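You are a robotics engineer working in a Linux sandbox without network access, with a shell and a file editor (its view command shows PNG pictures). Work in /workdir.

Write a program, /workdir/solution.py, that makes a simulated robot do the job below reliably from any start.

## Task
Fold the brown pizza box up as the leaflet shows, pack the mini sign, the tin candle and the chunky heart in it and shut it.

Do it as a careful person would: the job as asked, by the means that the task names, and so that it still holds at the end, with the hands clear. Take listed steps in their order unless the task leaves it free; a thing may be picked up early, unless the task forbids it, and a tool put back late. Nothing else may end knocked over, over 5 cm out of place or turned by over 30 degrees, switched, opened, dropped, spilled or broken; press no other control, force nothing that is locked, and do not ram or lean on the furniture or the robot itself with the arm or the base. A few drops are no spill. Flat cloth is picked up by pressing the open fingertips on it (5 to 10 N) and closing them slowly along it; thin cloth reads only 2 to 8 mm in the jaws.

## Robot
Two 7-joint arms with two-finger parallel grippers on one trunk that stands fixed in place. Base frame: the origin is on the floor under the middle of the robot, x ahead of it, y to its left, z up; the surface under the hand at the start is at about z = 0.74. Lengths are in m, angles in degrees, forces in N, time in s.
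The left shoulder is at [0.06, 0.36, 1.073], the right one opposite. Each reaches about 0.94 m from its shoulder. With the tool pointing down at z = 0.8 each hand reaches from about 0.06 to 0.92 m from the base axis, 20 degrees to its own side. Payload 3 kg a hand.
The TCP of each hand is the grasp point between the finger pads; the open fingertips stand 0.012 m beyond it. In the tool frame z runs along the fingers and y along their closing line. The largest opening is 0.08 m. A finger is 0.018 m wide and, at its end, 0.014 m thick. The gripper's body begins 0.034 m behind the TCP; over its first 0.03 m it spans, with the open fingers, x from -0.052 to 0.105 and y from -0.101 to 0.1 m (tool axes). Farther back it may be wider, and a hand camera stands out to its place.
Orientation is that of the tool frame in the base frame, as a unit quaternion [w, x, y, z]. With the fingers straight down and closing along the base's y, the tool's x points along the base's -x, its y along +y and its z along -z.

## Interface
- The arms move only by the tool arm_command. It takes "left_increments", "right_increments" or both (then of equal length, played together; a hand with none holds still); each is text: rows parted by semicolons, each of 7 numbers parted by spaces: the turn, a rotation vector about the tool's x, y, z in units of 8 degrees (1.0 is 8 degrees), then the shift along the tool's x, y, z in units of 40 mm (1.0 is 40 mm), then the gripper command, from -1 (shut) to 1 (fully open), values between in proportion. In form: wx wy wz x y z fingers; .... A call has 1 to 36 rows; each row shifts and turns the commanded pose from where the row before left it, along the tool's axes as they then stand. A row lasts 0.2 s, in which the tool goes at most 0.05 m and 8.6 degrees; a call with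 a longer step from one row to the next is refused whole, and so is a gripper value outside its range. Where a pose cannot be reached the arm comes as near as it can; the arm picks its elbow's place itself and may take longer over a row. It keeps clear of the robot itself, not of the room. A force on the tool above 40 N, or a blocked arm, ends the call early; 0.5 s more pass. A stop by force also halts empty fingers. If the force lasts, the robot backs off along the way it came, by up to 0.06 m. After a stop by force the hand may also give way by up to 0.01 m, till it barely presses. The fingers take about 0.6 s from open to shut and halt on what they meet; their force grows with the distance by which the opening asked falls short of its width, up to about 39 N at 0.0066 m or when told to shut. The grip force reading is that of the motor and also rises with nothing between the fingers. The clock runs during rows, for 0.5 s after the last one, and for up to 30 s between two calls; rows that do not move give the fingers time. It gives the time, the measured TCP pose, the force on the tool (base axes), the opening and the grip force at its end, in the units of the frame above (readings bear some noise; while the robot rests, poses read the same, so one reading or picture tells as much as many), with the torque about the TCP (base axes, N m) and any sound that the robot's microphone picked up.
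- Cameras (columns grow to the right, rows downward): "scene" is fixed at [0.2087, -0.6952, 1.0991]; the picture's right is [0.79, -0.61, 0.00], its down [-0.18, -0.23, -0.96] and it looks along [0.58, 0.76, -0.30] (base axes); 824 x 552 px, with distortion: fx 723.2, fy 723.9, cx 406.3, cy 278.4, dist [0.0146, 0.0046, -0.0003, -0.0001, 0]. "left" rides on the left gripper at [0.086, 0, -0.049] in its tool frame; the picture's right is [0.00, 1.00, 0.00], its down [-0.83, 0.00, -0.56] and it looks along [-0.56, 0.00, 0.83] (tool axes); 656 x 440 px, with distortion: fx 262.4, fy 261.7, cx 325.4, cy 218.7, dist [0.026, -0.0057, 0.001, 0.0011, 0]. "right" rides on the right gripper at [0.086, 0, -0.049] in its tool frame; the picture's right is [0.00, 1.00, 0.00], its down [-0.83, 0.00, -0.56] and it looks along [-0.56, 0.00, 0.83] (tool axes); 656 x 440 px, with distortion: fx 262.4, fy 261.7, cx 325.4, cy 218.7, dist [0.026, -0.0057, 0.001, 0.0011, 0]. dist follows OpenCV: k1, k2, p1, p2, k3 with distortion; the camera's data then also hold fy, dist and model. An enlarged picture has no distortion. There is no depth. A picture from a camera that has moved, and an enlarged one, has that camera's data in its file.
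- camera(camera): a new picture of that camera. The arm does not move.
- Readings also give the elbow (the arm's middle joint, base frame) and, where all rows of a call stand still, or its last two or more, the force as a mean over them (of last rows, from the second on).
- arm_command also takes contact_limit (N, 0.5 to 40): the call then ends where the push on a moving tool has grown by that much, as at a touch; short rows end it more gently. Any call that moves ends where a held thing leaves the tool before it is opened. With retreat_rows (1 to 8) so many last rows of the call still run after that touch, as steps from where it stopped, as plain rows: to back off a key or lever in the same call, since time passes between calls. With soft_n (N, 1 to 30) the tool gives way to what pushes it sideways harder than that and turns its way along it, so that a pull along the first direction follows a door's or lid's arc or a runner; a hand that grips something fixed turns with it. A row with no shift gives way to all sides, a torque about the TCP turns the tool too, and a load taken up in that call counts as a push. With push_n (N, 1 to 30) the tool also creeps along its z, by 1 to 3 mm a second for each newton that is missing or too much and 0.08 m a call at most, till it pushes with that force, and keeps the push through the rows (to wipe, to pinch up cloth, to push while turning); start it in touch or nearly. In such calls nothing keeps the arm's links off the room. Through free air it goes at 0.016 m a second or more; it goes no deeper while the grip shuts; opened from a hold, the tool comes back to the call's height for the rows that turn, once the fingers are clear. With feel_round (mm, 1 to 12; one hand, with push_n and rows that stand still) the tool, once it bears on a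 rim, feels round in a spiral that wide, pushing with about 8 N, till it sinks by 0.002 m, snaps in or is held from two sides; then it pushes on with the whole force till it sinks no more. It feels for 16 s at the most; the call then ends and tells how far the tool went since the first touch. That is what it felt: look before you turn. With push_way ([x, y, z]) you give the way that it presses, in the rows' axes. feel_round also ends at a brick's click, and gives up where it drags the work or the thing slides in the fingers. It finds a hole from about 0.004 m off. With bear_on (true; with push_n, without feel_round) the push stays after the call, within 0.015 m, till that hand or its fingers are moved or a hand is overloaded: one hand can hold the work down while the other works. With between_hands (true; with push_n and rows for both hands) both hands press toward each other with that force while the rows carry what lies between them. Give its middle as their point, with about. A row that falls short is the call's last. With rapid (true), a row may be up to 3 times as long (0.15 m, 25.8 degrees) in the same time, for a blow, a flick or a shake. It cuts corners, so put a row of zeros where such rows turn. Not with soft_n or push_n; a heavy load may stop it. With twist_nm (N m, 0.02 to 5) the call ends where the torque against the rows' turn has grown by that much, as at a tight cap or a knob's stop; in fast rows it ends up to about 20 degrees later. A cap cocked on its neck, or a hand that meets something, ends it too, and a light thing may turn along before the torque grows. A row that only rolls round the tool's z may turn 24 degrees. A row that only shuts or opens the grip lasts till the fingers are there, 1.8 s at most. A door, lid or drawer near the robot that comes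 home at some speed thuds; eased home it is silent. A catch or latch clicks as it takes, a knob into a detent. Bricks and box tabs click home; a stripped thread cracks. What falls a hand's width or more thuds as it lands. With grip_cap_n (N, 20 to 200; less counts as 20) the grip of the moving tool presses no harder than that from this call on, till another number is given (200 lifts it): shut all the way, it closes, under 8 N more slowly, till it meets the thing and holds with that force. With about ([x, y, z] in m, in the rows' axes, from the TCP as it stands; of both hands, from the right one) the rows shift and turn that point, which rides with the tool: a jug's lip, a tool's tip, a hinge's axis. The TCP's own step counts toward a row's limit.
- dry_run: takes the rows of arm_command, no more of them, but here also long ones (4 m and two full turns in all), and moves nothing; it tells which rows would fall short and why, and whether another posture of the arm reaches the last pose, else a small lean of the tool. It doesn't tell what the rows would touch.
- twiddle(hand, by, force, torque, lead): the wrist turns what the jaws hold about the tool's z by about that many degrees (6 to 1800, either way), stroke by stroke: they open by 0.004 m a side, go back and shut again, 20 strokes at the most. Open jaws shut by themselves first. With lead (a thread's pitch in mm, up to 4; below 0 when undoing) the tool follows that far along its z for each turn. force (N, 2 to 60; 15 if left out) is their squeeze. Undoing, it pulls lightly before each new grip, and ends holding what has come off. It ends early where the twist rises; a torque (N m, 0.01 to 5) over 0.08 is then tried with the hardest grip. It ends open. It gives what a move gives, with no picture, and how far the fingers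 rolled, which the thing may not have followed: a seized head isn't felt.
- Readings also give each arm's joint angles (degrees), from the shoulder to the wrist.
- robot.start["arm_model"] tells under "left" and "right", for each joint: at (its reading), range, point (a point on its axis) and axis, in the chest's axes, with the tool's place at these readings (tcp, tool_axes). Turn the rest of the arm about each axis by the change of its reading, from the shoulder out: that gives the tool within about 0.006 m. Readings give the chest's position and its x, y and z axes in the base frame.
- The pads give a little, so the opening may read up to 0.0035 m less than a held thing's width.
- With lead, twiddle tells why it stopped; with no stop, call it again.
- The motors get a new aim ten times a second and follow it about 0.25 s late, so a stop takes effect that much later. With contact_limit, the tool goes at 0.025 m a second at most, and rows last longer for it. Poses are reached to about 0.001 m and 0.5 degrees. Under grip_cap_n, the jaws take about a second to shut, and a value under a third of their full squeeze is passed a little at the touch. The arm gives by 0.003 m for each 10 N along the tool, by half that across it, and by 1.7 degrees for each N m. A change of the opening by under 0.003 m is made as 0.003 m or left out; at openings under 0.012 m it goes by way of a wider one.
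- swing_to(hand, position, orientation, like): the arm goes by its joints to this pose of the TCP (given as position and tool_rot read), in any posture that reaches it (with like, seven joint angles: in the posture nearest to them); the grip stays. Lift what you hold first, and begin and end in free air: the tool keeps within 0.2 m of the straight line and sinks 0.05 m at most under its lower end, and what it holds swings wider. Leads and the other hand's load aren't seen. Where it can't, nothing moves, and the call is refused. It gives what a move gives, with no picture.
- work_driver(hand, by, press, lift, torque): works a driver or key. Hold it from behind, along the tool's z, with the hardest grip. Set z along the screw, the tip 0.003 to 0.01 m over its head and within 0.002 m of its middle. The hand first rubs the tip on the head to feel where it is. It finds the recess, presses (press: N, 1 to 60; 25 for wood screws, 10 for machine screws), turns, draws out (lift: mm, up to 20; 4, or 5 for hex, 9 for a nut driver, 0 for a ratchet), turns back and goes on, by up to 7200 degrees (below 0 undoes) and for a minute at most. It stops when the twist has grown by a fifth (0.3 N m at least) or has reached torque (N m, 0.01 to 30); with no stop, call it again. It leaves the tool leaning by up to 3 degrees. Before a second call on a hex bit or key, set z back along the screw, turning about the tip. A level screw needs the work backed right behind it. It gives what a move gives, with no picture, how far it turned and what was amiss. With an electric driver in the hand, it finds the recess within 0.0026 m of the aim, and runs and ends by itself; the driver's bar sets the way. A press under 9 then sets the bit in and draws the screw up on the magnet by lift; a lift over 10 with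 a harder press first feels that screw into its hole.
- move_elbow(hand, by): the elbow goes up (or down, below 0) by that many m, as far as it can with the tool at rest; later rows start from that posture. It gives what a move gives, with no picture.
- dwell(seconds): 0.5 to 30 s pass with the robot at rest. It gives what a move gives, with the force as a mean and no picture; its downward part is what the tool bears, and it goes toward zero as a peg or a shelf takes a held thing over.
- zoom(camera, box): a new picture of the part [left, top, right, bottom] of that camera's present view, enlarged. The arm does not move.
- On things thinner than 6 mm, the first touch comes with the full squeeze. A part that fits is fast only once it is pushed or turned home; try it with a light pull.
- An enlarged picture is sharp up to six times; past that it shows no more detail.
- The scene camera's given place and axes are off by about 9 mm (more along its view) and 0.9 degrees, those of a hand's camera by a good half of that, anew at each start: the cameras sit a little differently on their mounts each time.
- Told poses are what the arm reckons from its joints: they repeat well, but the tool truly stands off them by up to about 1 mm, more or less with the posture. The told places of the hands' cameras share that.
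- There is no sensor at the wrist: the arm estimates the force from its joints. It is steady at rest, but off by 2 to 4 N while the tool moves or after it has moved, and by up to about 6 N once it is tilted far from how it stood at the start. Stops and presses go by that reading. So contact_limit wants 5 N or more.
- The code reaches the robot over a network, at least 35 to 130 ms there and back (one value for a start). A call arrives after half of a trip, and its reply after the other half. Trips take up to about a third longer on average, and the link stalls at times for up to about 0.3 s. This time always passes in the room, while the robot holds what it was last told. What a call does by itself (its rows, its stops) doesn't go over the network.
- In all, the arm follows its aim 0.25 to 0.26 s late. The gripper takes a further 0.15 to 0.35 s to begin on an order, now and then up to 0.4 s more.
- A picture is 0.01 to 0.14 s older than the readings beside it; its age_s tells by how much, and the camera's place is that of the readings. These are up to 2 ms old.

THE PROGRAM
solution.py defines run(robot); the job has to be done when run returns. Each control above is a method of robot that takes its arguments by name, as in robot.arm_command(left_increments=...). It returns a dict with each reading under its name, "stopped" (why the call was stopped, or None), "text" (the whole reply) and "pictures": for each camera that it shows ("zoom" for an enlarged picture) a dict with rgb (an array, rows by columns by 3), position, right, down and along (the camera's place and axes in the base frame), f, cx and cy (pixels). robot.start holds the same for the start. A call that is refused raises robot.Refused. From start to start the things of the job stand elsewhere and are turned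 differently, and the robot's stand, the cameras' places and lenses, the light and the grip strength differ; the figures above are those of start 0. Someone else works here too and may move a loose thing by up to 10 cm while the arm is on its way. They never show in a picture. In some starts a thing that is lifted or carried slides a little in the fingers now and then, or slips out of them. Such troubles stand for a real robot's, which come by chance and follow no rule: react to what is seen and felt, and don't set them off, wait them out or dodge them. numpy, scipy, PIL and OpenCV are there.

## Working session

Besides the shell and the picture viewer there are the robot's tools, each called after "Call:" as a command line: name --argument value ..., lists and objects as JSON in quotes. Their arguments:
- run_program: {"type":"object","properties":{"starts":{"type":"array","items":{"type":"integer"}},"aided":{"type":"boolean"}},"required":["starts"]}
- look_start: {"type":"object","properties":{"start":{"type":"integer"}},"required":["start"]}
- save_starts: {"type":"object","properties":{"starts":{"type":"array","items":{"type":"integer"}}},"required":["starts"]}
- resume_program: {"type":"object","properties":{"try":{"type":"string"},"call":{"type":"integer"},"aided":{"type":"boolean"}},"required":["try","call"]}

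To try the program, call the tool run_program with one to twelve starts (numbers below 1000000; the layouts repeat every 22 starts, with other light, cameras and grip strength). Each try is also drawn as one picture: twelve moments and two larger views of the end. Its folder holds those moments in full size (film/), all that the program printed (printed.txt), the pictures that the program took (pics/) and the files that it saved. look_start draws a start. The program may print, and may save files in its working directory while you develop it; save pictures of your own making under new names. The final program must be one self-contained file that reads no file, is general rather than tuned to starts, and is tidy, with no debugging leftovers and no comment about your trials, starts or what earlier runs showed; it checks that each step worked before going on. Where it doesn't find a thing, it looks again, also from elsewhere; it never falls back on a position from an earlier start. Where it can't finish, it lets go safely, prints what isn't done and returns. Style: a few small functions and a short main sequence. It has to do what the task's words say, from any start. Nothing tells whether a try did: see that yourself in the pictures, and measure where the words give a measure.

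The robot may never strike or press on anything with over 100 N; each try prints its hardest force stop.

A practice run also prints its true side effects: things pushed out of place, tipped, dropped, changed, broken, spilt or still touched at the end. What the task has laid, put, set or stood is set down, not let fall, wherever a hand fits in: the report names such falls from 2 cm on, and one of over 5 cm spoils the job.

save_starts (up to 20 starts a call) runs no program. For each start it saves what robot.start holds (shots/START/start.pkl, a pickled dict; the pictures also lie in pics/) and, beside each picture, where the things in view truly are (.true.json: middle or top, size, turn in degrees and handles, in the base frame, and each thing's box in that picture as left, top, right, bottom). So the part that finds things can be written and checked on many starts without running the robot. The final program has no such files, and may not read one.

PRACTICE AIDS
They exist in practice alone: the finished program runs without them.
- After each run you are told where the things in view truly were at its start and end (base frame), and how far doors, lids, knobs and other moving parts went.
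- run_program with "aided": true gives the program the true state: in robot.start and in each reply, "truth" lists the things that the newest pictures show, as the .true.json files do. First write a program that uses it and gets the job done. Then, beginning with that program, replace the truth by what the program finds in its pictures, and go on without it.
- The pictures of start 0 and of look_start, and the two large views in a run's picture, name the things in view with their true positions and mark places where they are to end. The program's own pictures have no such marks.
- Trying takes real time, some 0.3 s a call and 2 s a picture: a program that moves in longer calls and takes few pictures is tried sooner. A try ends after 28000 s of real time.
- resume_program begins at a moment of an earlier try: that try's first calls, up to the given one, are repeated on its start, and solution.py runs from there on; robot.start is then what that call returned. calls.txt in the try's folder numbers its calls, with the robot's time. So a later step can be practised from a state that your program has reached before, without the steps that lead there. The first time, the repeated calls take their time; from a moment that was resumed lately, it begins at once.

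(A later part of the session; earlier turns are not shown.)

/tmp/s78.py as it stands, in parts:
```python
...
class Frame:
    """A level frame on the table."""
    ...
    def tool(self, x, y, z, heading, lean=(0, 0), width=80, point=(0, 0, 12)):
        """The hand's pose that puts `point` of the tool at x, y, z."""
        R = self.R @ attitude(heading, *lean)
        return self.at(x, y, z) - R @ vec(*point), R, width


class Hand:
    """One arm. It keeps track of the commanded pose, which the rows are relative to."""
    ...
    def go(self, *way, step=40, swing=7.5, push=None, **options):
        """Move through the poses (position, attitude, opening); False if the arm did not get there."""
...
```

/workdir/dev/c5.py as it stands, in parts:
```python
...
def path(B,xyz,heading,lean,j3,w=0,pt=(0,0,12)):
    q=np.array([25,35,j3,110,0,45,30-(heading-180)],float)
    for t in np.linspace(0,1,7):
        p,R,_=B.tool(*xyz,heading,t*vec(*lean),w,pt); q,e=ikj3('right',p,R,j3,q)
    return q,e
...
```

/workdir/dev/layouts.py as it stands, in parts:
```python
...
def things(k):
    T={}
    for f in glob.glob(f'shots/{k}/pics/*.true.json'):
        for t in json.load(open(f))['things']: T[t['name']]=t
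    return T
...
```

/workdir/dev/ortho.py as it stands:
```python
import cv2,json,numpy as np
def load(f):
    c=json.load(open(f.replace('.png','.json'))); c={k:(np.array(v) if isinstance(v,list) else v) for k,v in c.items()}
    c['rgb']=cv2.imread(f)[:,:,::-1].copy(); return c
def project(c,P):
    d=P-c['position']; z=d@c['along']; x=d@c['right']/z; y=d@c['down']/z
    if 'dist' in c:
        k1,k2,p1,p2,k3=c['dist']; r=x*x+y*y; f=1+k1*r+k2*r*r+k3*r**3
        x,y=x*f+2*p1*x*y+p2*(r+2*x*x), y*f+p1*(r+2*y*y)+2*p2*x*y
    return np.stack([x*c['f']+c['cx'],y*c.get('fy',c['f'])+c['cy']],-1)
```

View /workdir/runs/080_start6/film.png

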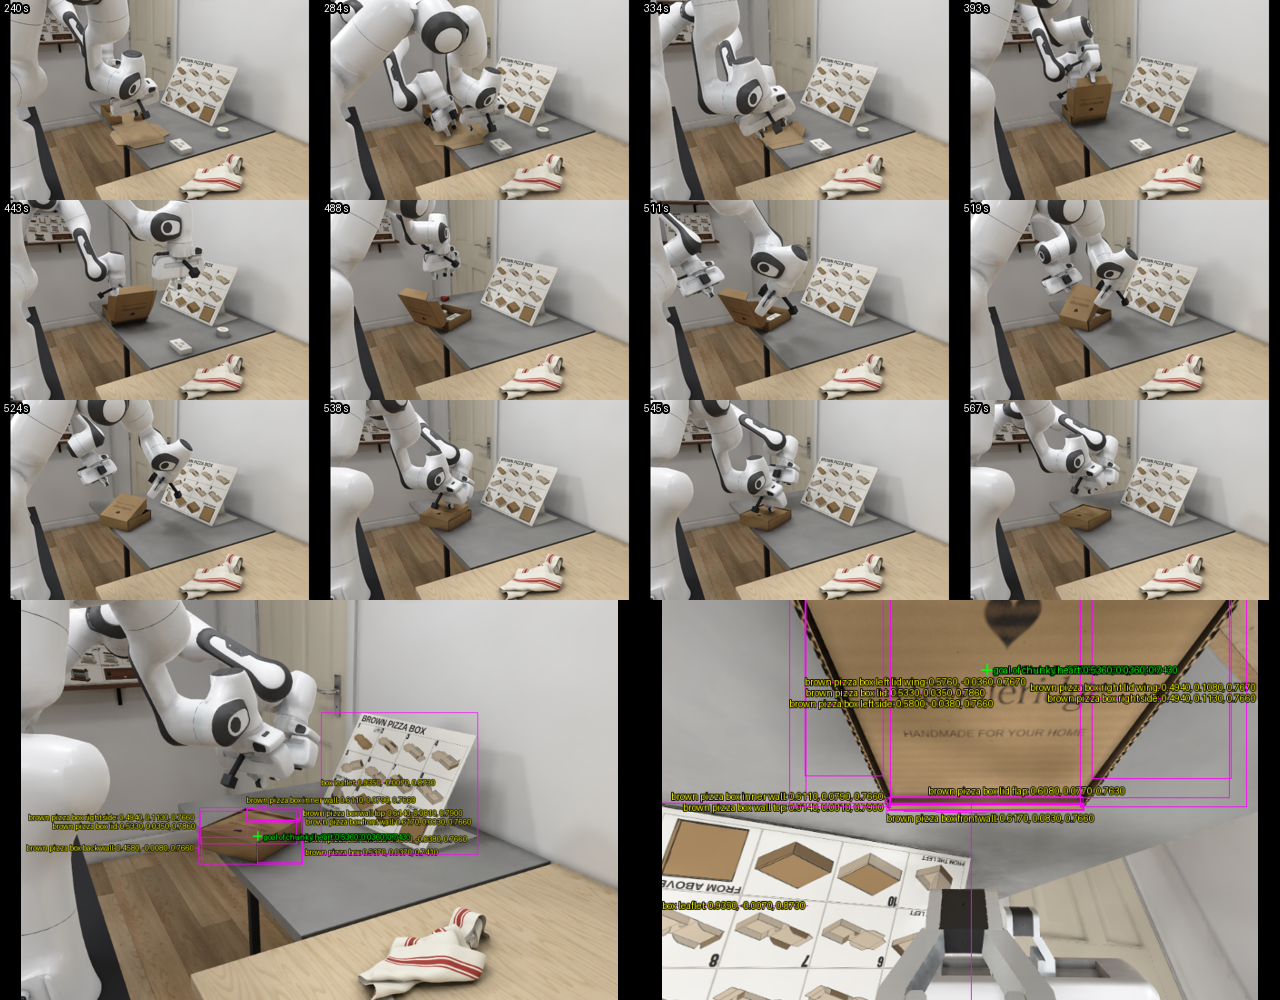

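```bash
cd /workdir
cp dev/steps.py dev/steps_080.py; cat runs/080_start6/calls.txt | sed -n '288,360p' | awk '{printf "%s:%s ", $1, substr($4,1,3)}'; ls runs/080_start6/pics | head -40
```

```text
288:cam 289:arm 290:swi 291:arm 292:arm 293:cam 294:arm 295:arm 296:arm 297:arm 298:cam 299:arm 300:cam 301:arm 302:arm 303:arm 304:arm 305:arm 306:arm 307:cam 308:arm 309:arm 310:arm 311:arm 312:arm 313:arm 314:cam 315:arm 316:arm 317:arm 318:arm 319:arm 320:arm 321:arm 322:cam 323:cam 324:arm 325:arm 326:cam 327:arm 328:cam 329:arm 330:cam 331:arm 332:cam 333:arm 334:cam 335:arm 336:cam 337:arm 338:cam 339:cam 340:arm 341:arm 342:cam 343:arm 344:arm 345:cam 346:arm 347:cam 348:arm 349:cam 350:arm 351:cam 352:arm 353:cam 354:arm 355:cam 356:dwe 357:cam 337_right.json
337_right.png
338_scene.json
338_scene.png
343_scene.json
343_scene.png
348_scene.json
348_scene.png
350_left.json
350_left.png
357_scene.json
357_scene.png
364_scene.json
364_scene.png
372_scene.json
372_scene.png
373_left.json
373_left.png
376_scene.json
376_scene.png
378_scene.json
378_scene.png
380_scene.json
380_scene.png
382_scene.json
382_scene.png
384_scene.json
384_scene.png
386_scene.json
386_scene.png
388_scene.json
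388_scene.png
389_left.json
389_left.png
392_scene.json
392_scene.png
395_scene.json
395_scene.png
397_scene.json
397_scene.png
```

```bash
cd /workdir && cat dev/layouts.py; cat dev/top.py | head -30; python dev/layouts.py 2>&1 | head -30; ls *.png dev/*.png 2>/dev/null | head -30
```

```text
import json,glob,numpy as np,sys
sys.path.insert(0,'dev')
from lib0 import *
def things(k):
    T={}
    for f in glob.glob(f'shots/{k}/pics/*.true.json'):
        for t in json.load(open(f))['things']: T[t['name']]=t
    return T
if __name__=='__main__':
  for k in range(22):
    T=things(k); B=Box(list(T.values()))
    rel=lambda n: (np.round(B.R.T@(np.array(T[n]['centre'])-B.o)*1000)[:2].astype(int).tolist() if n in T else None)
    L=T.get('box leaflet')
    print(k,np.round(B.o[:2],3),round(B.yaw,1),'leaf',(L['centre'][:2],L['yaw']+90) if L else None,rel('box leaflet'),'heart',rel('chunky heart'),'sign',rel('mini sign'),'candle',rel('tin candle'))
import sys; sys.path.insert(0,'dev')
from ortho import *
S=0.004
def top(files):
    xs=np.arange(1.2,0.3,-S); ys=np.arange(0.65,-0.65,-S)
    X,Y=np.meshgrid(xs,ys,indexing='ij'); P=np.stack([X,Y,0*X+0.74],-1)
    out=np.zeros(X.shape+(3,),np.uint8)
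    for f in files:
        c=load(f); uv=project(c,P).astype(np.float32); h,w=c['rgb'].shape[:2]
        ok=((P-c['position'])@c['along']>0.05)&(uv[...,0]>0)&(uv[...,0]<w-1)&(uv[...,1]>0)&(uv[...,1]<(h-1 if 'scene' in f else h*0.7))
        im=cv2.remap(c['rgb'],uv[...,0],uv[...,1],cv2.INTER_LINEAR); out[ok]=im[ok]
    for x in np.arange(0.4,1.2,0.1): out[int((1.2-x)/S),::6]=(255,0,255)
    for y in np.arange(-0.6,0.61,0.2): out[::6,int((0.65-y)/S)]=(255,0,255)
    return out[:,:,::-1].copy()
ims=[]
for k in range(22):
    im=top([f'shots/{k}/pics/000_{c}.png' for c in ('left','right','scene')]); cv2.putText(im,str(k),(5,20),0,0.7,(0,255,255),2); ims.append(im)
ims+=[0*ims[0]]*3
cv2.imwrite('dev/m1.jpg',np.vstack([np.hstack(ims[i:i+5]) for i in range(0,25,5)]))
0 [0.717 0.069] -14.4 leaf None None heart [83, 290] sign [7, -410] candle [132, -369]
1 [0.655 0.013] -29.5 leaf None None heart [-1, 285] sign [128, -416] candle [244, -368]
2 [0.71  0.163] -14.8 leaf None None heart [109, 236] sign [-22, -425] candle [211, -391]
3 [0.686 0.124] 3.3 leaf None None heart [-119, 204] sign [174, -405] candle [-188, -379]
4 [ 0.723 -0.142] 4.7 leaf None None heart [136, 358] sign [-174, -325] candle [-186, -195]
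5 [ 0.674 -0.013] 8.8 leaf None None heart [83, 241] sign [-104, -427] candle [65, -436]
6 [0.574 0.095] 3.3 leaf None None heart [100, 247] sign [20, -424] candle [246, -427]
7 [0.677 0.002] 5.1 leaf None None heart [141, 237] sign [-17, -486] candle [191, -402]
8 [0.713 0.007] 6.2 leaf None None heart [-42, 252] sign [-145, -363] candle [173, -365]
9 [0.656 0.148] 12.1 leaf None None heart [150, 237] sign [-109, -365] candle [161, -407]
10 [0.617 0.045] 21.9 leaf None None heart [55, 273] sign [-181, -315] candle [87, -404]
11 [0.666 0.022] 23.1 leaf None None heart [112, 274] sign [-184, -237] candle [74, -456]
12 [ 0.659 -0.011] 17.6 leaf None None heart [208, 276] sign [-174, -336] candle [-153, -236]
13 [0.676 0.015] -31.3 leaf None None heart [-83, 292] sign [200, -283] candle [394, -125]
14 [0.695 0.056] -4.1 leaf None None heart [190, 272] sign [-23, -470] candle [71, -415]
15 [0.679 0.094] -5.4 leaf None None heart [-75, 258] sign [223, -372] candle [-140, -373]
16 [0.625 0.067] 3.8 leaf None None heart [123, 290] sign [-139, -380] candle [201, -338]
17 [ 0.687 -0.059] 18.2 leaf None None heart [49, 299] sign [-197, -202] candle [59, -420]
18 [0.663 0.115] 7.8 leaf None None heart [-29, 253] sign [-143, -385] candle [190, -412]
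19 [0.608 0.016] 6.8 leaf None None heart [132, 231] sign [-116, -380] candle [226, -355]
20 [0.697 0.058] -3.5 leaf None None heart [102, 267] sign [-49, -428] candle [248, -391]
21 [0.665 0.054] 4.5 leaf None None heart [30, 275] sign [225, -408] candle [-3, -432]
```

```bash
cd /workdir && python dev/top.py && python - <<'E'
import sys; sys.path.insert(0,'dev')
from layouts import things
for k in range(22):
    T=things(k); g=lambda n:('%4d,%4d,%4d'%(T[n]['centre'][0]*1000,T[n]['centre'][1]*1000,T[n]['yaw']) if n in T else '-')
    print(k,'box',g('brown pizza box'),'| heart',g('chunky heart'),'| sign',g('mini sign'),'| candle',g('tin candle')[:9],'|',[ (n,g(n)) for n in T if not n.startswith('brown') and n not in('chunky heart','mini sign','tin candle')])
print(T['chunky heart'])
E
```

```text
0 box  717,  69, 166 | heart  870, 330, -91 | sign  622,-329,   2 | candle  753,-321 | []
1 box  655,  13, 151 | heart  795, 261,-158 | sign  562,-413,  77 | candle  686,-428 | []
2 box  710, 163, 165 | heart  875, 364,  29 | sign  580,-242, -24 | candle  814,-269 | []Traceback (most recent call last):
  File "<stdin>", line 5, in <module>
  File "<stdin>", line 4, in <lambda>
KeyError: 'yaw'
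```

View /workdir/dev/m1.jpg

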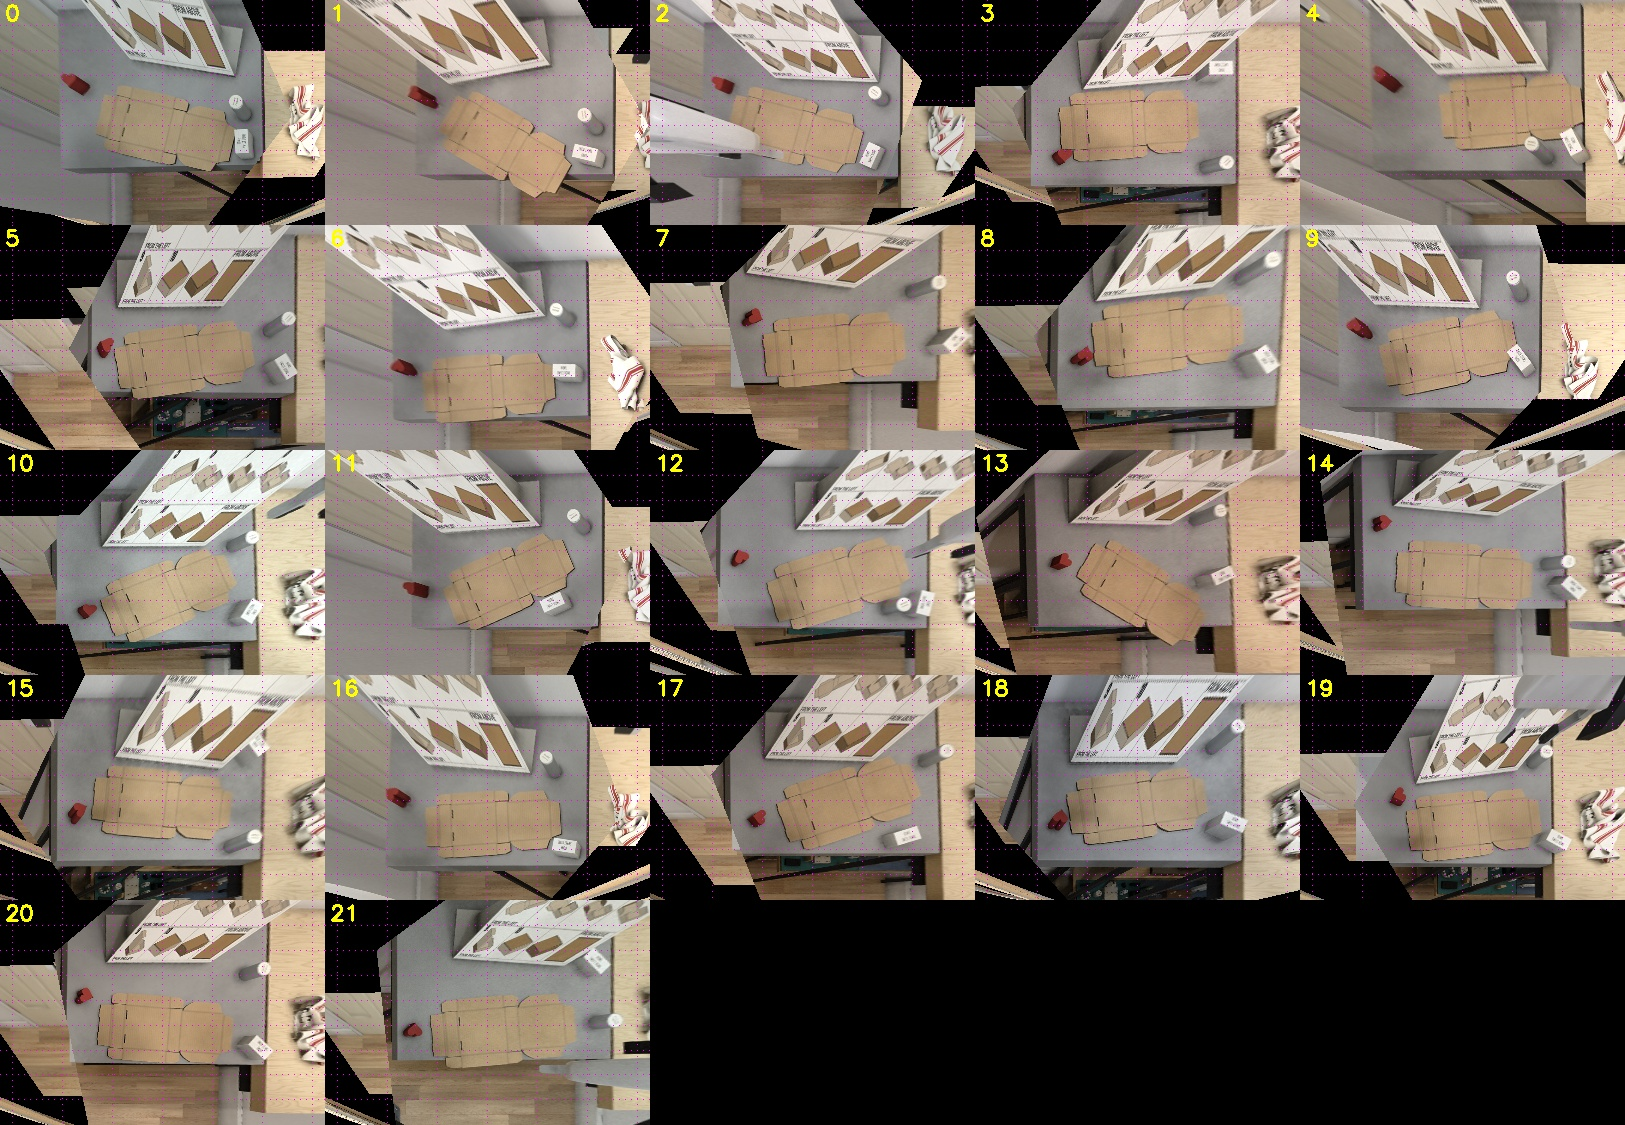

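```bash
cd /workdir
sh dev/mk <<'E'
import pickle
def run(robot):
    L,R=Hand(robot,'left'),Hand(robot,'right'); W=Frame(0,0,0); out=[]
    for x,y,z,h in ((560,210,260,180),(650,290,250,90),(640,190,290,10)):
        L.go(W.tool(x,y,z,h)); R.go(W.tool(x,-y-40,z,360-h))
        for c in ('left','right'):
            r=robot.camera(camera=c); out.append((c,r))
    pickle.dump([(c,dict(r)) for c,r in out],open('survey.pkl','wb'))
E
```

```text
(no output)
```

Call:
run_program --starts '[2,4,13,15,19]' --aided true

```text
start 2: the program ran to its end; ended at 14 s after 12 calls; force stops 0; side effects: none; picture: runs/081_start2/film.png
truly, at the start (base frame, m): brown pizza box middle [0.71, 0.163, 0.741], turned 165.0 degrees; mini sign middle [0.58, -0.242, 0.751], turned -24.0 degrees; brown pizza box inside top [0.709, 0.162, 0.743], turned 165.0 degrees; tin candle middle [0.814, -0.269, 0.756], turned 53.0 degrees; chunky heart middle [0.875, 0.364, 0.75], turned 29.0 degrees; brown pizza box right front ear middle [0.633, 0.305, 0.741], turned to -0.0 degrees (shut 90.0, open 0.0); brown pizza box right side middle [0.603, 0.191, 0.741], turned to 0.0 degrees (shut 90.0, open 0.0); brown pizza box lid flap middle [0.625, -0.158, 0.741], turned to 0.0 degrees (shut 90.0, open 0.0); brown pizza box right lid wing middle [0.554, -0.033, 0.741], turned to 0.0 degrees (shut 90.0, open 0.0); brown pizza box front wall middle [0.739, 0.275, 0.741], turned to -0.0 degrees (shut 90.0, open 0.0); brown pizza box right back ear middle [0.574, 0.08, 0.741], turned to 0.0 degrees (shut 90.0, open 0.0); brown pizza box wall top middle [0.746, 0.302, 0.741], turned to -0.0 degrees (shut 90.0, open 0.0); brown pizza box lid middle [0.652, -0.056,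 0.741], turned to 0.0 degrees (shut 90.0, open 0.0); brown pizza box inner wall middle [0.753, 0.328, 0.741], turned to 0.0 degrees (shut 90.0, open 0.0); brown pizza box back wall middle [0.68, 0.051, 0.741], turned to -0.0 degrees (shut 90.0, open 0.0); brown pizza box left lid wing middle [0.749, -0.084, 0.741], turned to 0.0 degrees (shut 90.0, open 0.0)
truly, at the end (base frame, m): brown pizza box middle [0.71, 0.163, 0.741], turned 165.0 degrees; mini sign middle [0.58, -0.242, 0.751], turned -24.0 degrees; brown pizza box inside top [0.709, 0.162, 0.743], turned 165.0 degrees; tin candle middle [0.814, -0.269, 0.756], turned 53.0 degrees; chunky heart middle [0.875, 0.364, 0.75], turned 29.0 degrees; brown pizza box right side middle [0.603, 0.191, 0.741], turned to 0.0 degrees (shut 90.0, open 0.0); brown pizza box lid flap middle [0.625, -0.158, 0.741], turned to 0.0 degrees (shut 90.0, open 0.0); brown pizza box right front ear middle [0.633, 0.305, 0.741], turned to -0.0 degrees (shut 90.0, open 0.0); brown pizza box right back ear middle [0.574, 0.08, 0.741], turned to 0.0 degrees (shut 90.0, open 0.0); brown pizza box front wall middle [0.739, 0.275, 0.741], turned to -0.0 degrees (shut 90.0, open 0.0); brown pizza box back wall middle [0.68, 0.051, 0.741], turned to -0.0 degrees (shut 90.0, open 0.0); brown pizza box wall top middle [0.746, 0.302, 0.741], turned to -0.0 degrees (shut 90.0, open 0.0); brown pizza box lid middle [0.652, -0.056, 0.741], turned to 0.0 degrees (shut 90.0, open 0.0); brown pizza box inner wall middle [0.753, 0.328, 0.741], turned to 0.0 degrees (shut 90.0, open 0.0); brown pizza box left lid wing middle [0.749, -0.084, 0.741], turned to 0.0 degrees (shut 90.0, open 0.0); brown pizza box left side middle [0.817, 0.135, 0.741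], turned to 0.0 degrees (shut 90.0, open 0.0)
truly, parts that move: brown pizza box right front ear turns from 90 (shut) to 0 (open) degrees: -0 at the start, -0 to -0 on the way, -0 at the end; brown pizza box right side turns from 90 (shut) to 0 (open) degrees: 0 at the start, 0 to 0 on the way, 0 at the end; brown pizza box lid flap turns from 90 (shut) to 0 (open) degrees: 0 at the start, 0 to 0 on the way, 0 at the end; brown pizza box right lid wing turns from 90 (shut) to 0 (open) degrees: 0 at the start, 0 to 0 on the way, 0 at the end; brown pizza box front wall turns from 90 (shut) to 0 (open) degrees: -0 at the start, -0 to -0 on the way, -0 at the end; brown pizza box right back ear turns from 90 (shut) to 0 (open) degrees: 0 at the start, 0 to 0 on the way, 0 at the end; brown pizza box wall top turns from 90 (shut) to 0 (open) degrees: -0 at the start, -0 to -0 on the way, -0 at the end; brown pizza box lid turns from 90 (shut) to 0 (open) degrees: 0 at the start, 0 to 0 on the way, 0 at the end

start 4: the program ran to its end; ended at 15 s after 12 calls; force stops 0; side effects: none; picture: runs/081_start4/film.png
truly, at the start (base frame, m): brown pizza box middle [0.723, -0.142, 0.741], turned -175.0 degrees; mini sign middle [0.576, -0.48, 0.751], turned -153.0 degrees; brown pizza box inside top [0.723, -0.144, 0.743], turned -175.0 degrees; tin candle middle [0.553, -0.352, 0.756], turned 82.0 degrees; chunky heart middle [0.829, 0.226, 0.75], turned -1.0 degrees; brown pizza box right back ear middle [0.622, -0.266, 0.741], turned to 0.0 degrees (shut 90.0, open 0.0); brown pizza box right lid wing middle [0.641, -0.379, 0.741], turned to 0.0 degrees (shut 90.0, open 0.0); brown pizza box right side middle [0.613, -0.151, 0.741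], turned to 0.0 degrees (shut 90.0, open 0.0); brown pizza box back wall middle [0.732, -0.258, 0.741], turned to -0.0 degrees (shut 90.0, open 0.0); brown pizza box inner wall middle [0.709, 0.027, 0.741], turned to 0.0 degrees (shut 90.0, open 0.0); brown pizza box right front ear middle [0.603, -0.034, 0.741], turned to -0.0 degrees (shut 90.0, open 0.0); brown pizza box wall top middle [0.711, 0.0, 0.741], turned to -0.0 degrees (shut 90.0, open 0.0); brown pizza box lid middle [0.741, -0.368, 0.741], turned to 0.0 degrees (shut 90.0, open 0.0); brown pizza box front wall middle [0.713, -0.027, 0.741], turned to -0.0 degrees (shut 90.0, open 0.0); brown pizza box lid flap middle [0.75, -0.473, 0.741], turned to 0.0 degrees (shut 90.0, open 0.0); brown pizza box left front ear middle [0.823, -0.016, 0.741], turned to -0.0 degrees (shut 90.0, open 0.0)
truly, at the end (base frame, m): brown pizza box middle [0.723, -0.142, 0.741], turned -175.0 degrees; mini sign middle [0.576, -0.48, 0.751], turned -153.0 degrees; brown pizza box inside top [0.723, -0.144, 0.743], turned -175.0 degrees; tin candle middle [0.553, -0.352, 0.756], turned 82.0 degrees; chunky heart middle [0.829, 0.226, 0.75], turned -1.0 degrees; brown pizza box right back ear middle [0.622, -0.266, 0.741], turned to 0.0 degrees (shut 90.0, open 0.0); brown pizza box right side middle [0.613, -0.151, 0.741], turned to 0.0 degrees (shut 90.0, open 0.0); brown pizza box back wall middle [0.732, -0.258, 0.741], turned to -0.0 degrees (shut 90.0, open 0.0); brown pizza box right lid wing middle [0.641, -0.379, 0.741], turned to 0.0 degrees (shut 90.0, open 0.0); brown pizza box lid middle [0.741, -0.368, 0.741], turned to 0.0 degrees (shut 90.0, open 0.0); brown pizza box inner wall middle [0.709, 0.027,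 0.741], turned to 0.0 degrees (shut 90.0, open 0.0); brown pizza box right front ear middle [0.603, -0.034, 0.741], turned to -0.0 degrees (shut 90.0, open 0.0); brown pizza box wall top middle [0.711, 0.0, 0.741], turned to -0.0 degrees (shut 90.0, open 0.0); brown pizza box left back ear middle [0.842, -0.248, 0.741], turned to 0.0 degrees (shut 90.0, open 0.0); brown pizza box front wall middle [0.713, -0.027, 0.741], turned to -0.0 degrees (shut 90.0, open 0.0); brown pizza box left side middle [0.833, -0.133, 0.741], turned to 0.0 degrees (shut 90.0, open 0.0)
truly, parts that move: brown pizza box right back ear turns from 90 (shut) to 0 (open) degrees: 0 at the start, 0 to 0 on the way, 0 at the end; brown pizza box right lid wing turns from 90 (shut) to 0 (open) degrees: 0 at the start, 0 to 0 on the way, 0 at the end; brown pizza box right side turns from 90 (shut) to 0 (open) degrees: 0 at the start, 0 to 0 on the way, 0 at the end; brown pizza box back wall turns from 90 (shut) to 0 (open) degrees: -0 at the start, -0 to -0 on the way, -0 at the end; brown pizza box inner wall turns from 90 (shut) to 0 (open) degrees: 0 at the start, 0 to 0 on the way, 0 at the end; brown pizza box right front ear turns from 90 (shut) to 0 (open) degrees: -0 at the start, -0 to -0 on the way, -0 at the end; brown pizza box wall top turns from 90 (shut) to 0 (open) degrees: -0 at the start, -0 to -0 on the way, -0 at the end; brown pizza box lid turns from 90 (shut) to 0 (open) degrees: 0 at the start, 0 to 0 on the way, 0 at the end

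start 13: the program ran to its end; ended at 15 s after 12 calls; force stops 0; side effects: none; picture: runs/081_start13/film.png
truly, at the start (base frame, m): brown pizza box middle [0.676, 0.015, 0.741], turned 149.0 degrees; mini sign middle [0.7, -0.331, 0.751], turned -66.0 degrees; brown pizza box inside top [0.675, 0.013, 0.743], turned 149.0 degrees; tin candle middle [0.948, -0.297, 0.756], turned -77.0 degrees; chunky heart middle [0.757, 0.307, 0.75], turned -155.0 degrees; brown pizza box lid flap middle [0.504, -0.269, 0.741], turned to 0.0 degrees (shut 90.0, open 0.0); brown pizza box right front ear middle [0.643, 0.173, 0.741], turned to -0.0 degrees (shut 90.0, open 0.0); brown pizza box lid middle [0.559, -0.179, 0.741], turned to 0.0 degrees (shut 90.0, open 0.0); brown pizza box left lid wing middle [0.643, -0.234, 0.741], turned to 0.0 degrees (shut 90.0, open 0.0); brown pizza box right side middle [0.582, 0.072, 0.741], turned to 0.0 degrees (shut 90.0, open 0.0); brown pizza box right lid wing middle [0.471, -0.129, 0.741], turned to 0.0 degrees (shut 90.0, open 0.0); brown pizza box back wall middle [0.616, -0.084, 0.741], turned to -0.0 degrees (shut 90.0, open 0.0); brown pizza box front wall middle [0.737, 0.114, 0.741], turned to -0.0 degrees (shut 90.0, open 0.0); brown pizza box left back ear middle [0.711, -0.141, 0.741], turned to 0.0 degrees (shut 90.0, open 0.0); brown pizza box wall top middle [0.751, 0.137, 0.741], turned to -0.0 degrees (shut 90.0, open 0.0); brown pizza box inner wall middle [0.765, 0.16, 0.741], turned to 0.0 degrees (shut 90.0, open 0.0)
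truly, at the end (base frame, m): brown pizza box middle [0.676, 0.015, 0.741], turned 149.0 degrees; mini sign middle [0.7, -0.331, 0.751], turned -66.0 degrees; brown pizza box inside top [0.675, 0.013, 0.743], turned 149.0 degrees; tin candle middle [0.948, -0.297, 0.756], turned -77.0 degrees; chunky heart middle [0.757, 0.307, 0.75], turned -155.0 degrees; brown pizza box left lid wing middle [0.643, -0.234, 0.741], turned to 0.0 degrees (shut 90.0, open 0.0); brown pizza box right front ear middle [0.643, 0.173, 0.741], turned to -0.0 degrees (shut 90.0, open 0.0); brown pizza box lid middle [0.559, -0.179, 0.741], turned to 0.0 degrees (shut 90.0, open 0.0); brown pizza box left back ear middle [0.711, -0.141, 0.741], turned to 0.0 degrees (shut 90.0, open 0.0); brown pizza box wall top middle [0.751, 0.137, 0.741], turned to -0.0 degrees (shut 90.0, open 0.0); brown pizza box front wall middle [0.737, 0.114, 0.741], turned to -0.0 degrees (shut 90.0, open 0.0); brown pizza box inner wall middle [0.765, 0.16, 0.741], turned to 0.0 degrees (shut 90.0, open 0.0); brown pizza box right side middle [0.582, 0.072, 0.741], turned to 0.0 degrees (shut 90.0, open 0.0); brown pizza box lid flap middle [0.504, -0.269, 0.741], turned to 0.0 degrees (shut 90.0, open 0.0); brown pizza box back wall middle [0.616, -0.084, 0.741], turned to -0.0 degrees (shut 90.0, open 0.0); brown pizza box right lid wing middle [0.471, -0.129, 0.741], turned to 0.0 degrees (shut 90.0, open 0.0)
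truly, parts that move: brown pizza box lid flap turns from 90 (shut) to 0 (open) degrees: 0 at the start, 0 to 0 on the way, 0 at the end; brown pizza box right front ear turns from 90 (shut) to 0 (open) degrees: -0 at the start, -0 to -0 on the way, -0 at the end; brown pizza box lid turns from 90 (shut) to 0 (open) degrees: 0 at the start, 0 to 0 on the way, 0 at the end; brown pizza box left lid wing turns from 90 (shut) to 0 (open) degrees: 0 at the start, 0 to 0 on the way, 0 at the end; brown pizza box right side turns from 90 (shut) to 0 (open) degrees: 0 at the start, 0 to 0 on the way, 0 at the end; brown pizza box right lid wing turns from 90 (shut) to 0 (open) degrees: 0 at the start, 0 to 0 on the way, 0 at the end; brown pizza box back wall turns from 90 (shut) to 0 (open) degrees: -0 at the start, -0 to -0 on the way, -0 at the end; brown pizza box front wall turns from 90 (shut) to 0 (open) degrees: -0 at the start, -0 to -0 on the way, -0 at the end

start 15: the program ran to its end; ended at 14 s after 12 calls; force stops 0; side effects: none; picture: runs/081_start15/film.png
truly, at the start (base frame, m): brown pizza box middle [0.679, 0.094, 0.741], turned 175.0 degrees; mini sign middle [0.866, -0.297, 0.751], turned 38.0 degrees; brown pizza box inside top [0.679, 0.093, 0.743], turned 175.0 degrees; tin candle middle [0.505, -0.264, 0.756], turned 85.0 degrees; chunky heart middle [0.629, 0.358, 0.75], turned 23.0 degrees; brown pizza box lid flap middle [0.648, -0.237, 0.741], turned to 0.0 degrees (shut 90.0, open 0.0); brown pizza box lid middle [0.658, -0.131, 0.741], turned to 0.0 degrees (shut 90.0, open 0.0); brown pizza box right lid wing middle [0.557, -0.125, 0.741], turned to 0.0 degrees (shut 90.0, open 0.0); brown pizza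 box left lid wing middle [0.758, -0.144, 0.741], turned to 0.0 degrees (shut 90.0, open 0.0); brown pizza box front wall middle [0.69, 0.21, 0.741], turned to -0.0 degrees (shut 90.0, open 0.0); brown pizza box wall top middle [0.693, 0.237, 0.741], turned to -0.0 degrees (shut 90.0, open 0.0); brown pizza box right front ear middle [0.58, 0.221, 0.741], turned to -0.0 degrees (shut 90.0, open 0.0); brown pizza box inner wall middle [0.695, 0.264, 0.741], turned to 0.0 degrees (shut 90.0, open 0.0); brown pizza box right side middle [0.569, 0.105, 0.741], turned to 0.0 degrees (shut 90.0, open 0.0); brown pizza box back wall middle [0.668, -0.021, 0.741], turned to -0.0 degrees (shut 90.0, open 0.0); brown pizza box left front ear middle [0.8, 0.201, 0.741], turned to -0.0 degrees (shut 90.0, open 0.0)
truly, at the end (base frame, m): brown pizza box middle [0.679, 0.094, 0.741], turned 175.0 degrees; mini sign middle [0.866, -0.297, 0.751], turned 38.0 degrees; brown pizza box inside top [0.679, 0.093, 0.743], turned 175.0 degrees; tin candle middle [0.505, -0.264, 0.756], turned 85.0 degrees; chunky heart middle [0.629, 0.358, 0.75], turned 23.0 degrees; brown pizza box lid flap middle [0.648, -0.237, 0.741], turned to 0.0 degrees (shut 90.0, open 0.0); brown pizza box front wall middle [0.69, 0.21, 0.741], turned to -0.0 degrees (shut 90.0, open 0.0); brown pizza box right front ear middle [0.58, 0.221, 0.741], turned to -0.0 degrees (shut 90.0, open 0.0); brown pizza box wall top middle [0.693, 0.237, 0.741], turned to -0.0 degrees (shut 90.0, open 0.0); brown pizza box inner wall middle [0.695, 0.264, 0.741], turned to 0.0 degrees (shut 90.0, open 0.0); brown pizza box lid middle [0.658, -0.131, 0.741], turned to 0.0 degrees (shut 90.0, open 0.0); brown pizza box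 right side middle [0.569, 0.105, 0.741], turned to 0.0 degrees (shut 90.0, open 0.0); brown pizza box right lid wing middle [0.557, -0.125, 0.741], turned to 0.0 degrees (shut 90.0, open 0.0); brown pizza box left lid wing middle [0.758, -0.144, 0.741], turned to 0.0 degrees (shut 90.0, open 0.0); brown pizza box left front ear middle [0.8, 0.201, 0.741], turned to -0.0 degrees (shut 90.0, open 0.0); brown pizza box left side middle [0.789, 0.084, 0.741], turned to 0.0 degrees (shut 90.0, open 0.0)
truly, parts that move: brown pizza box lid flap turns from 90 (shut) to 0 (open) degrees: 0 at the start, 0 to 0 on the way, 0 at the end; brown pizza box lid turns from 90 (shut) to 0 (open) degrees: 0 at the start, 0 to 0 on the way, 0 at the end; brown pizza box right lid wing turns from 90 (shut) to 0 (open) degrees: 0 at the start, 0 to 0 on the way, 0 at the end; brown pizza box left lid wing turns from 90 (shut) to 0 (open) degrees: 0 at the start, 0 to 0 on the way, 0 at the end; brown pizza box front wall turns from 90 (shut) to 0 (open) degrees: -0 at the start, -0 to -0 on the way, -0 at the end; brown pizza box wall top turns from 90 (shut) to 0 (open) degrees: -0 at the start, -0 to -0 on the way, -0 at the end; brown pizza box right front ear turns from 90 (shut) to 0 (open) degrees: -0 at the start, -0 to -0 on the way, -0 at the end; brown pizza box inner wall turns from 90 (shut) to 0 (open) degrees: 0 at the start, 0 to 0 on the way, 0 at the end

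start 19: the program ran to its end; ended at 14 s after 12 calls; force stops 0; side effects: none; picture: runs/081_start19/film.png
truly, at the start (base frame, m): brown pizza box middle [0.608, 0.016, 0.741], turned -173.0 degrees; mini sign middle [0.538, -0.375, 0.751], turned -118.0 degrees; brown pizza box inside top [0.608, 0.014, 0.743], turned -173.0 degrees; tin candle middle [0.875, -0.31, 0.756], turned -101.0 degrees; chunky heart middle [0.712, 0.261, 0.75], turned -158.0 degrees; brown pizza box wall top middle [0.591, 0.158, 0.741], turned to -0.0 degrees (shut 90.0, open 0.0); brown pizza box inner wall middle [0.588, 0.185, 0.741], turned to 0.0 degrees (shut 90.0, open 0.0); brown pizza box front wall middle [0.594, 0.131, 0.741], turned to -0.0 degrees (shut 90.0, open 0.0); brown pizza box right front ear middle [0.484, 0.12, 0.741], turned to -0.0 degrees (shut 90.0, open 0.0); brown pizza box left front ear middle [0.704, 0.146, 0.741], turned to -0.0 degrees (shut 90.0, open 0.0); brown pizza box right lid wing middle [0.535, -0.224, 0.741], turned to 0.0 degrees (shut 90.0, open 0.0); brown pizza box right side middle [0.498, 0.003, 0.741], turned to 0.0 degrees (shut 90.0, open 0.0); brown pizza box right back ear middle [0.512, -0.111, 0.741], turned to 0.0 degrees (shut 90.0, open 0.0); brown pizza box left side middle [0.718, 0.029, 0.741], turned to 0.0 degrees (shut 90.0, open 0.0); brown pizza box lid middle [0.635, -0.209, 0.741], turned to 0.0 degrees (shut 90.0, open 0.0); brown pizza box back wall middle [0.622, -0.099, 0.741], turned to -0.0 degrees (shut 90.0, open 0.0)
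truly, at the end (base frame, m): brown pizza box middle [0.608, 0.016, 0.741], turned -173.0 degrees; mini sign middle [0.538, -0.375, 0.751], turned -118.0 degrees; brown pizza box inside top [0.608, 0.014, 0.743], turned -173.0 degrees; tin candle middle [0.875, -0.31, 0.756], turned -101.0 degrees; chunky heart middle [0.712, 0.261, 0.75], turned -158.0 degrees; brown pizza box lid middle [0.635, -0.209, 0.741], turned to 0.0 degrees (shut 90.0, open 0.0); brown pizza box inner wall middle [0.588, 0.185, 0.741], turned to 0.0 degrees (shut 90.0, open 0.0); brown pizza box wall top middle [0.591, 0.158, 0.741], turned to -0.0 degrees (shut 90.0, open 0.0); brown pizza box front wall middle [0.594, 0.131, 0.741], turned to -0.0 degrees (shut 90.0, open 0.0); brown pizza box left front ear middle [0.704, 0.146, 0.741], turned to -0.0 degrees (shut 90.0, open 0.0); brown pizza box lid flap middle [0.647, -0.314, 0.741], turned to 0.0 degrees (shut 90.0, open 0.0); brown pizza box left lid wing middle [0.735, -0.2, 0.741], turned to 0.0 degrees (shut 90.0, open 0.0); brown pizza box right lid wing middle [0.535, -0.224, 0.741], turned to 0.0 degrees (shut 90.0, open 0.0); brown pizza box back wall middle [0.622, -0.099, 0.741], turned to -0.0 degrees (shut 90.0, open 0.0); brown pizza box left back ear middle [0.731, -0.085, 0.741], turned to 0.0 degrees (shut 90.0, open 0.0); brown pizza box right front ear middle [0.484, 0.12, 0.741], turned to -0.0 degrees (shut 90.0, open 0.0)
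truly, parts that move: brown pizza box wall top turns from 90 (shut) to 0 (open) degrees: -0 at the start, -0 to -0 on the way, -0 at the end; brown pizza box inner wall turns from 90 (shut) to 0 (open) degrees: 0 at the start, 0 to 0 on the way, 0 at the end; brown pizza box front wall turns from 90 (shut) to 0 (open) degrees: -0 at the start, -0 to -0 on the way, -0 at the end; brown pizza box right front ear turns from 90 (shut) to 0 (open) degrees: -0 at the start, -0 to -0 on the way, -0 at the end; brown pizza box left front ear turns from 90 (shut) to 0 (open) degrees: -0 at the start, -0 to -0 on the way, -0 at the end; brown pizza box right lid wing turns from 90 (shut) to 0 (open) degrees: 0 at the start, 0 to 0 on the way, 0 at the end; brown pizza box right side turns from 90 (shut) to 0 (open) degrees: 0 at the start, 0 to 0 on the way, 0 at the end; brown pizza box right back ear turns from 90 (shut) to 0 (open) degrees: 0 at the start, 0 to 0 on the way, 0 at the end
```

```bash
cd /workdir && python - <<'E'
import pickle,cv2,numpy as np
D=pickle.load(open('runs/081_start13/survey.pkl','rb'))
p=D[0][1]['pictures']['left']; print({k:(v if k!='rgb' else v.shape) for k,v in p.items()}); print(D[0][1].keys())
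ims=[r['pictures'][c]['rgb'][:,:,::-1] for c,r in D]
cv2.imwrite('dev/m1.jpg',np.vstack([np.hstack(ims[i:i+2]) for i in (0,2,4)]))
E
```

```text
{'position': array([0.4743, 0.2096, 1.0612]), 'right': array([-1.8e-03,  1.0e+00, -5.0e-04]), 'down': array([0.8271, 0.0018, 0.5621]), 'along': array([ 5.621e-01,  6.000e-04, -8.271e-01]), 'f': 262.4, 'cx': 325.4, 'cy': 218.7, 'fy': 261.7, 'dist': array([ 0.026 , -0.0057,  0.001 ,  0.0011,  0.    ]), 'model': 'radial', 'age_s': 0.089, 'rgb': (440, 656, 3)}
dict_keys(['stopped', 'text', 'taken', 'truth', 'pictures'])
```

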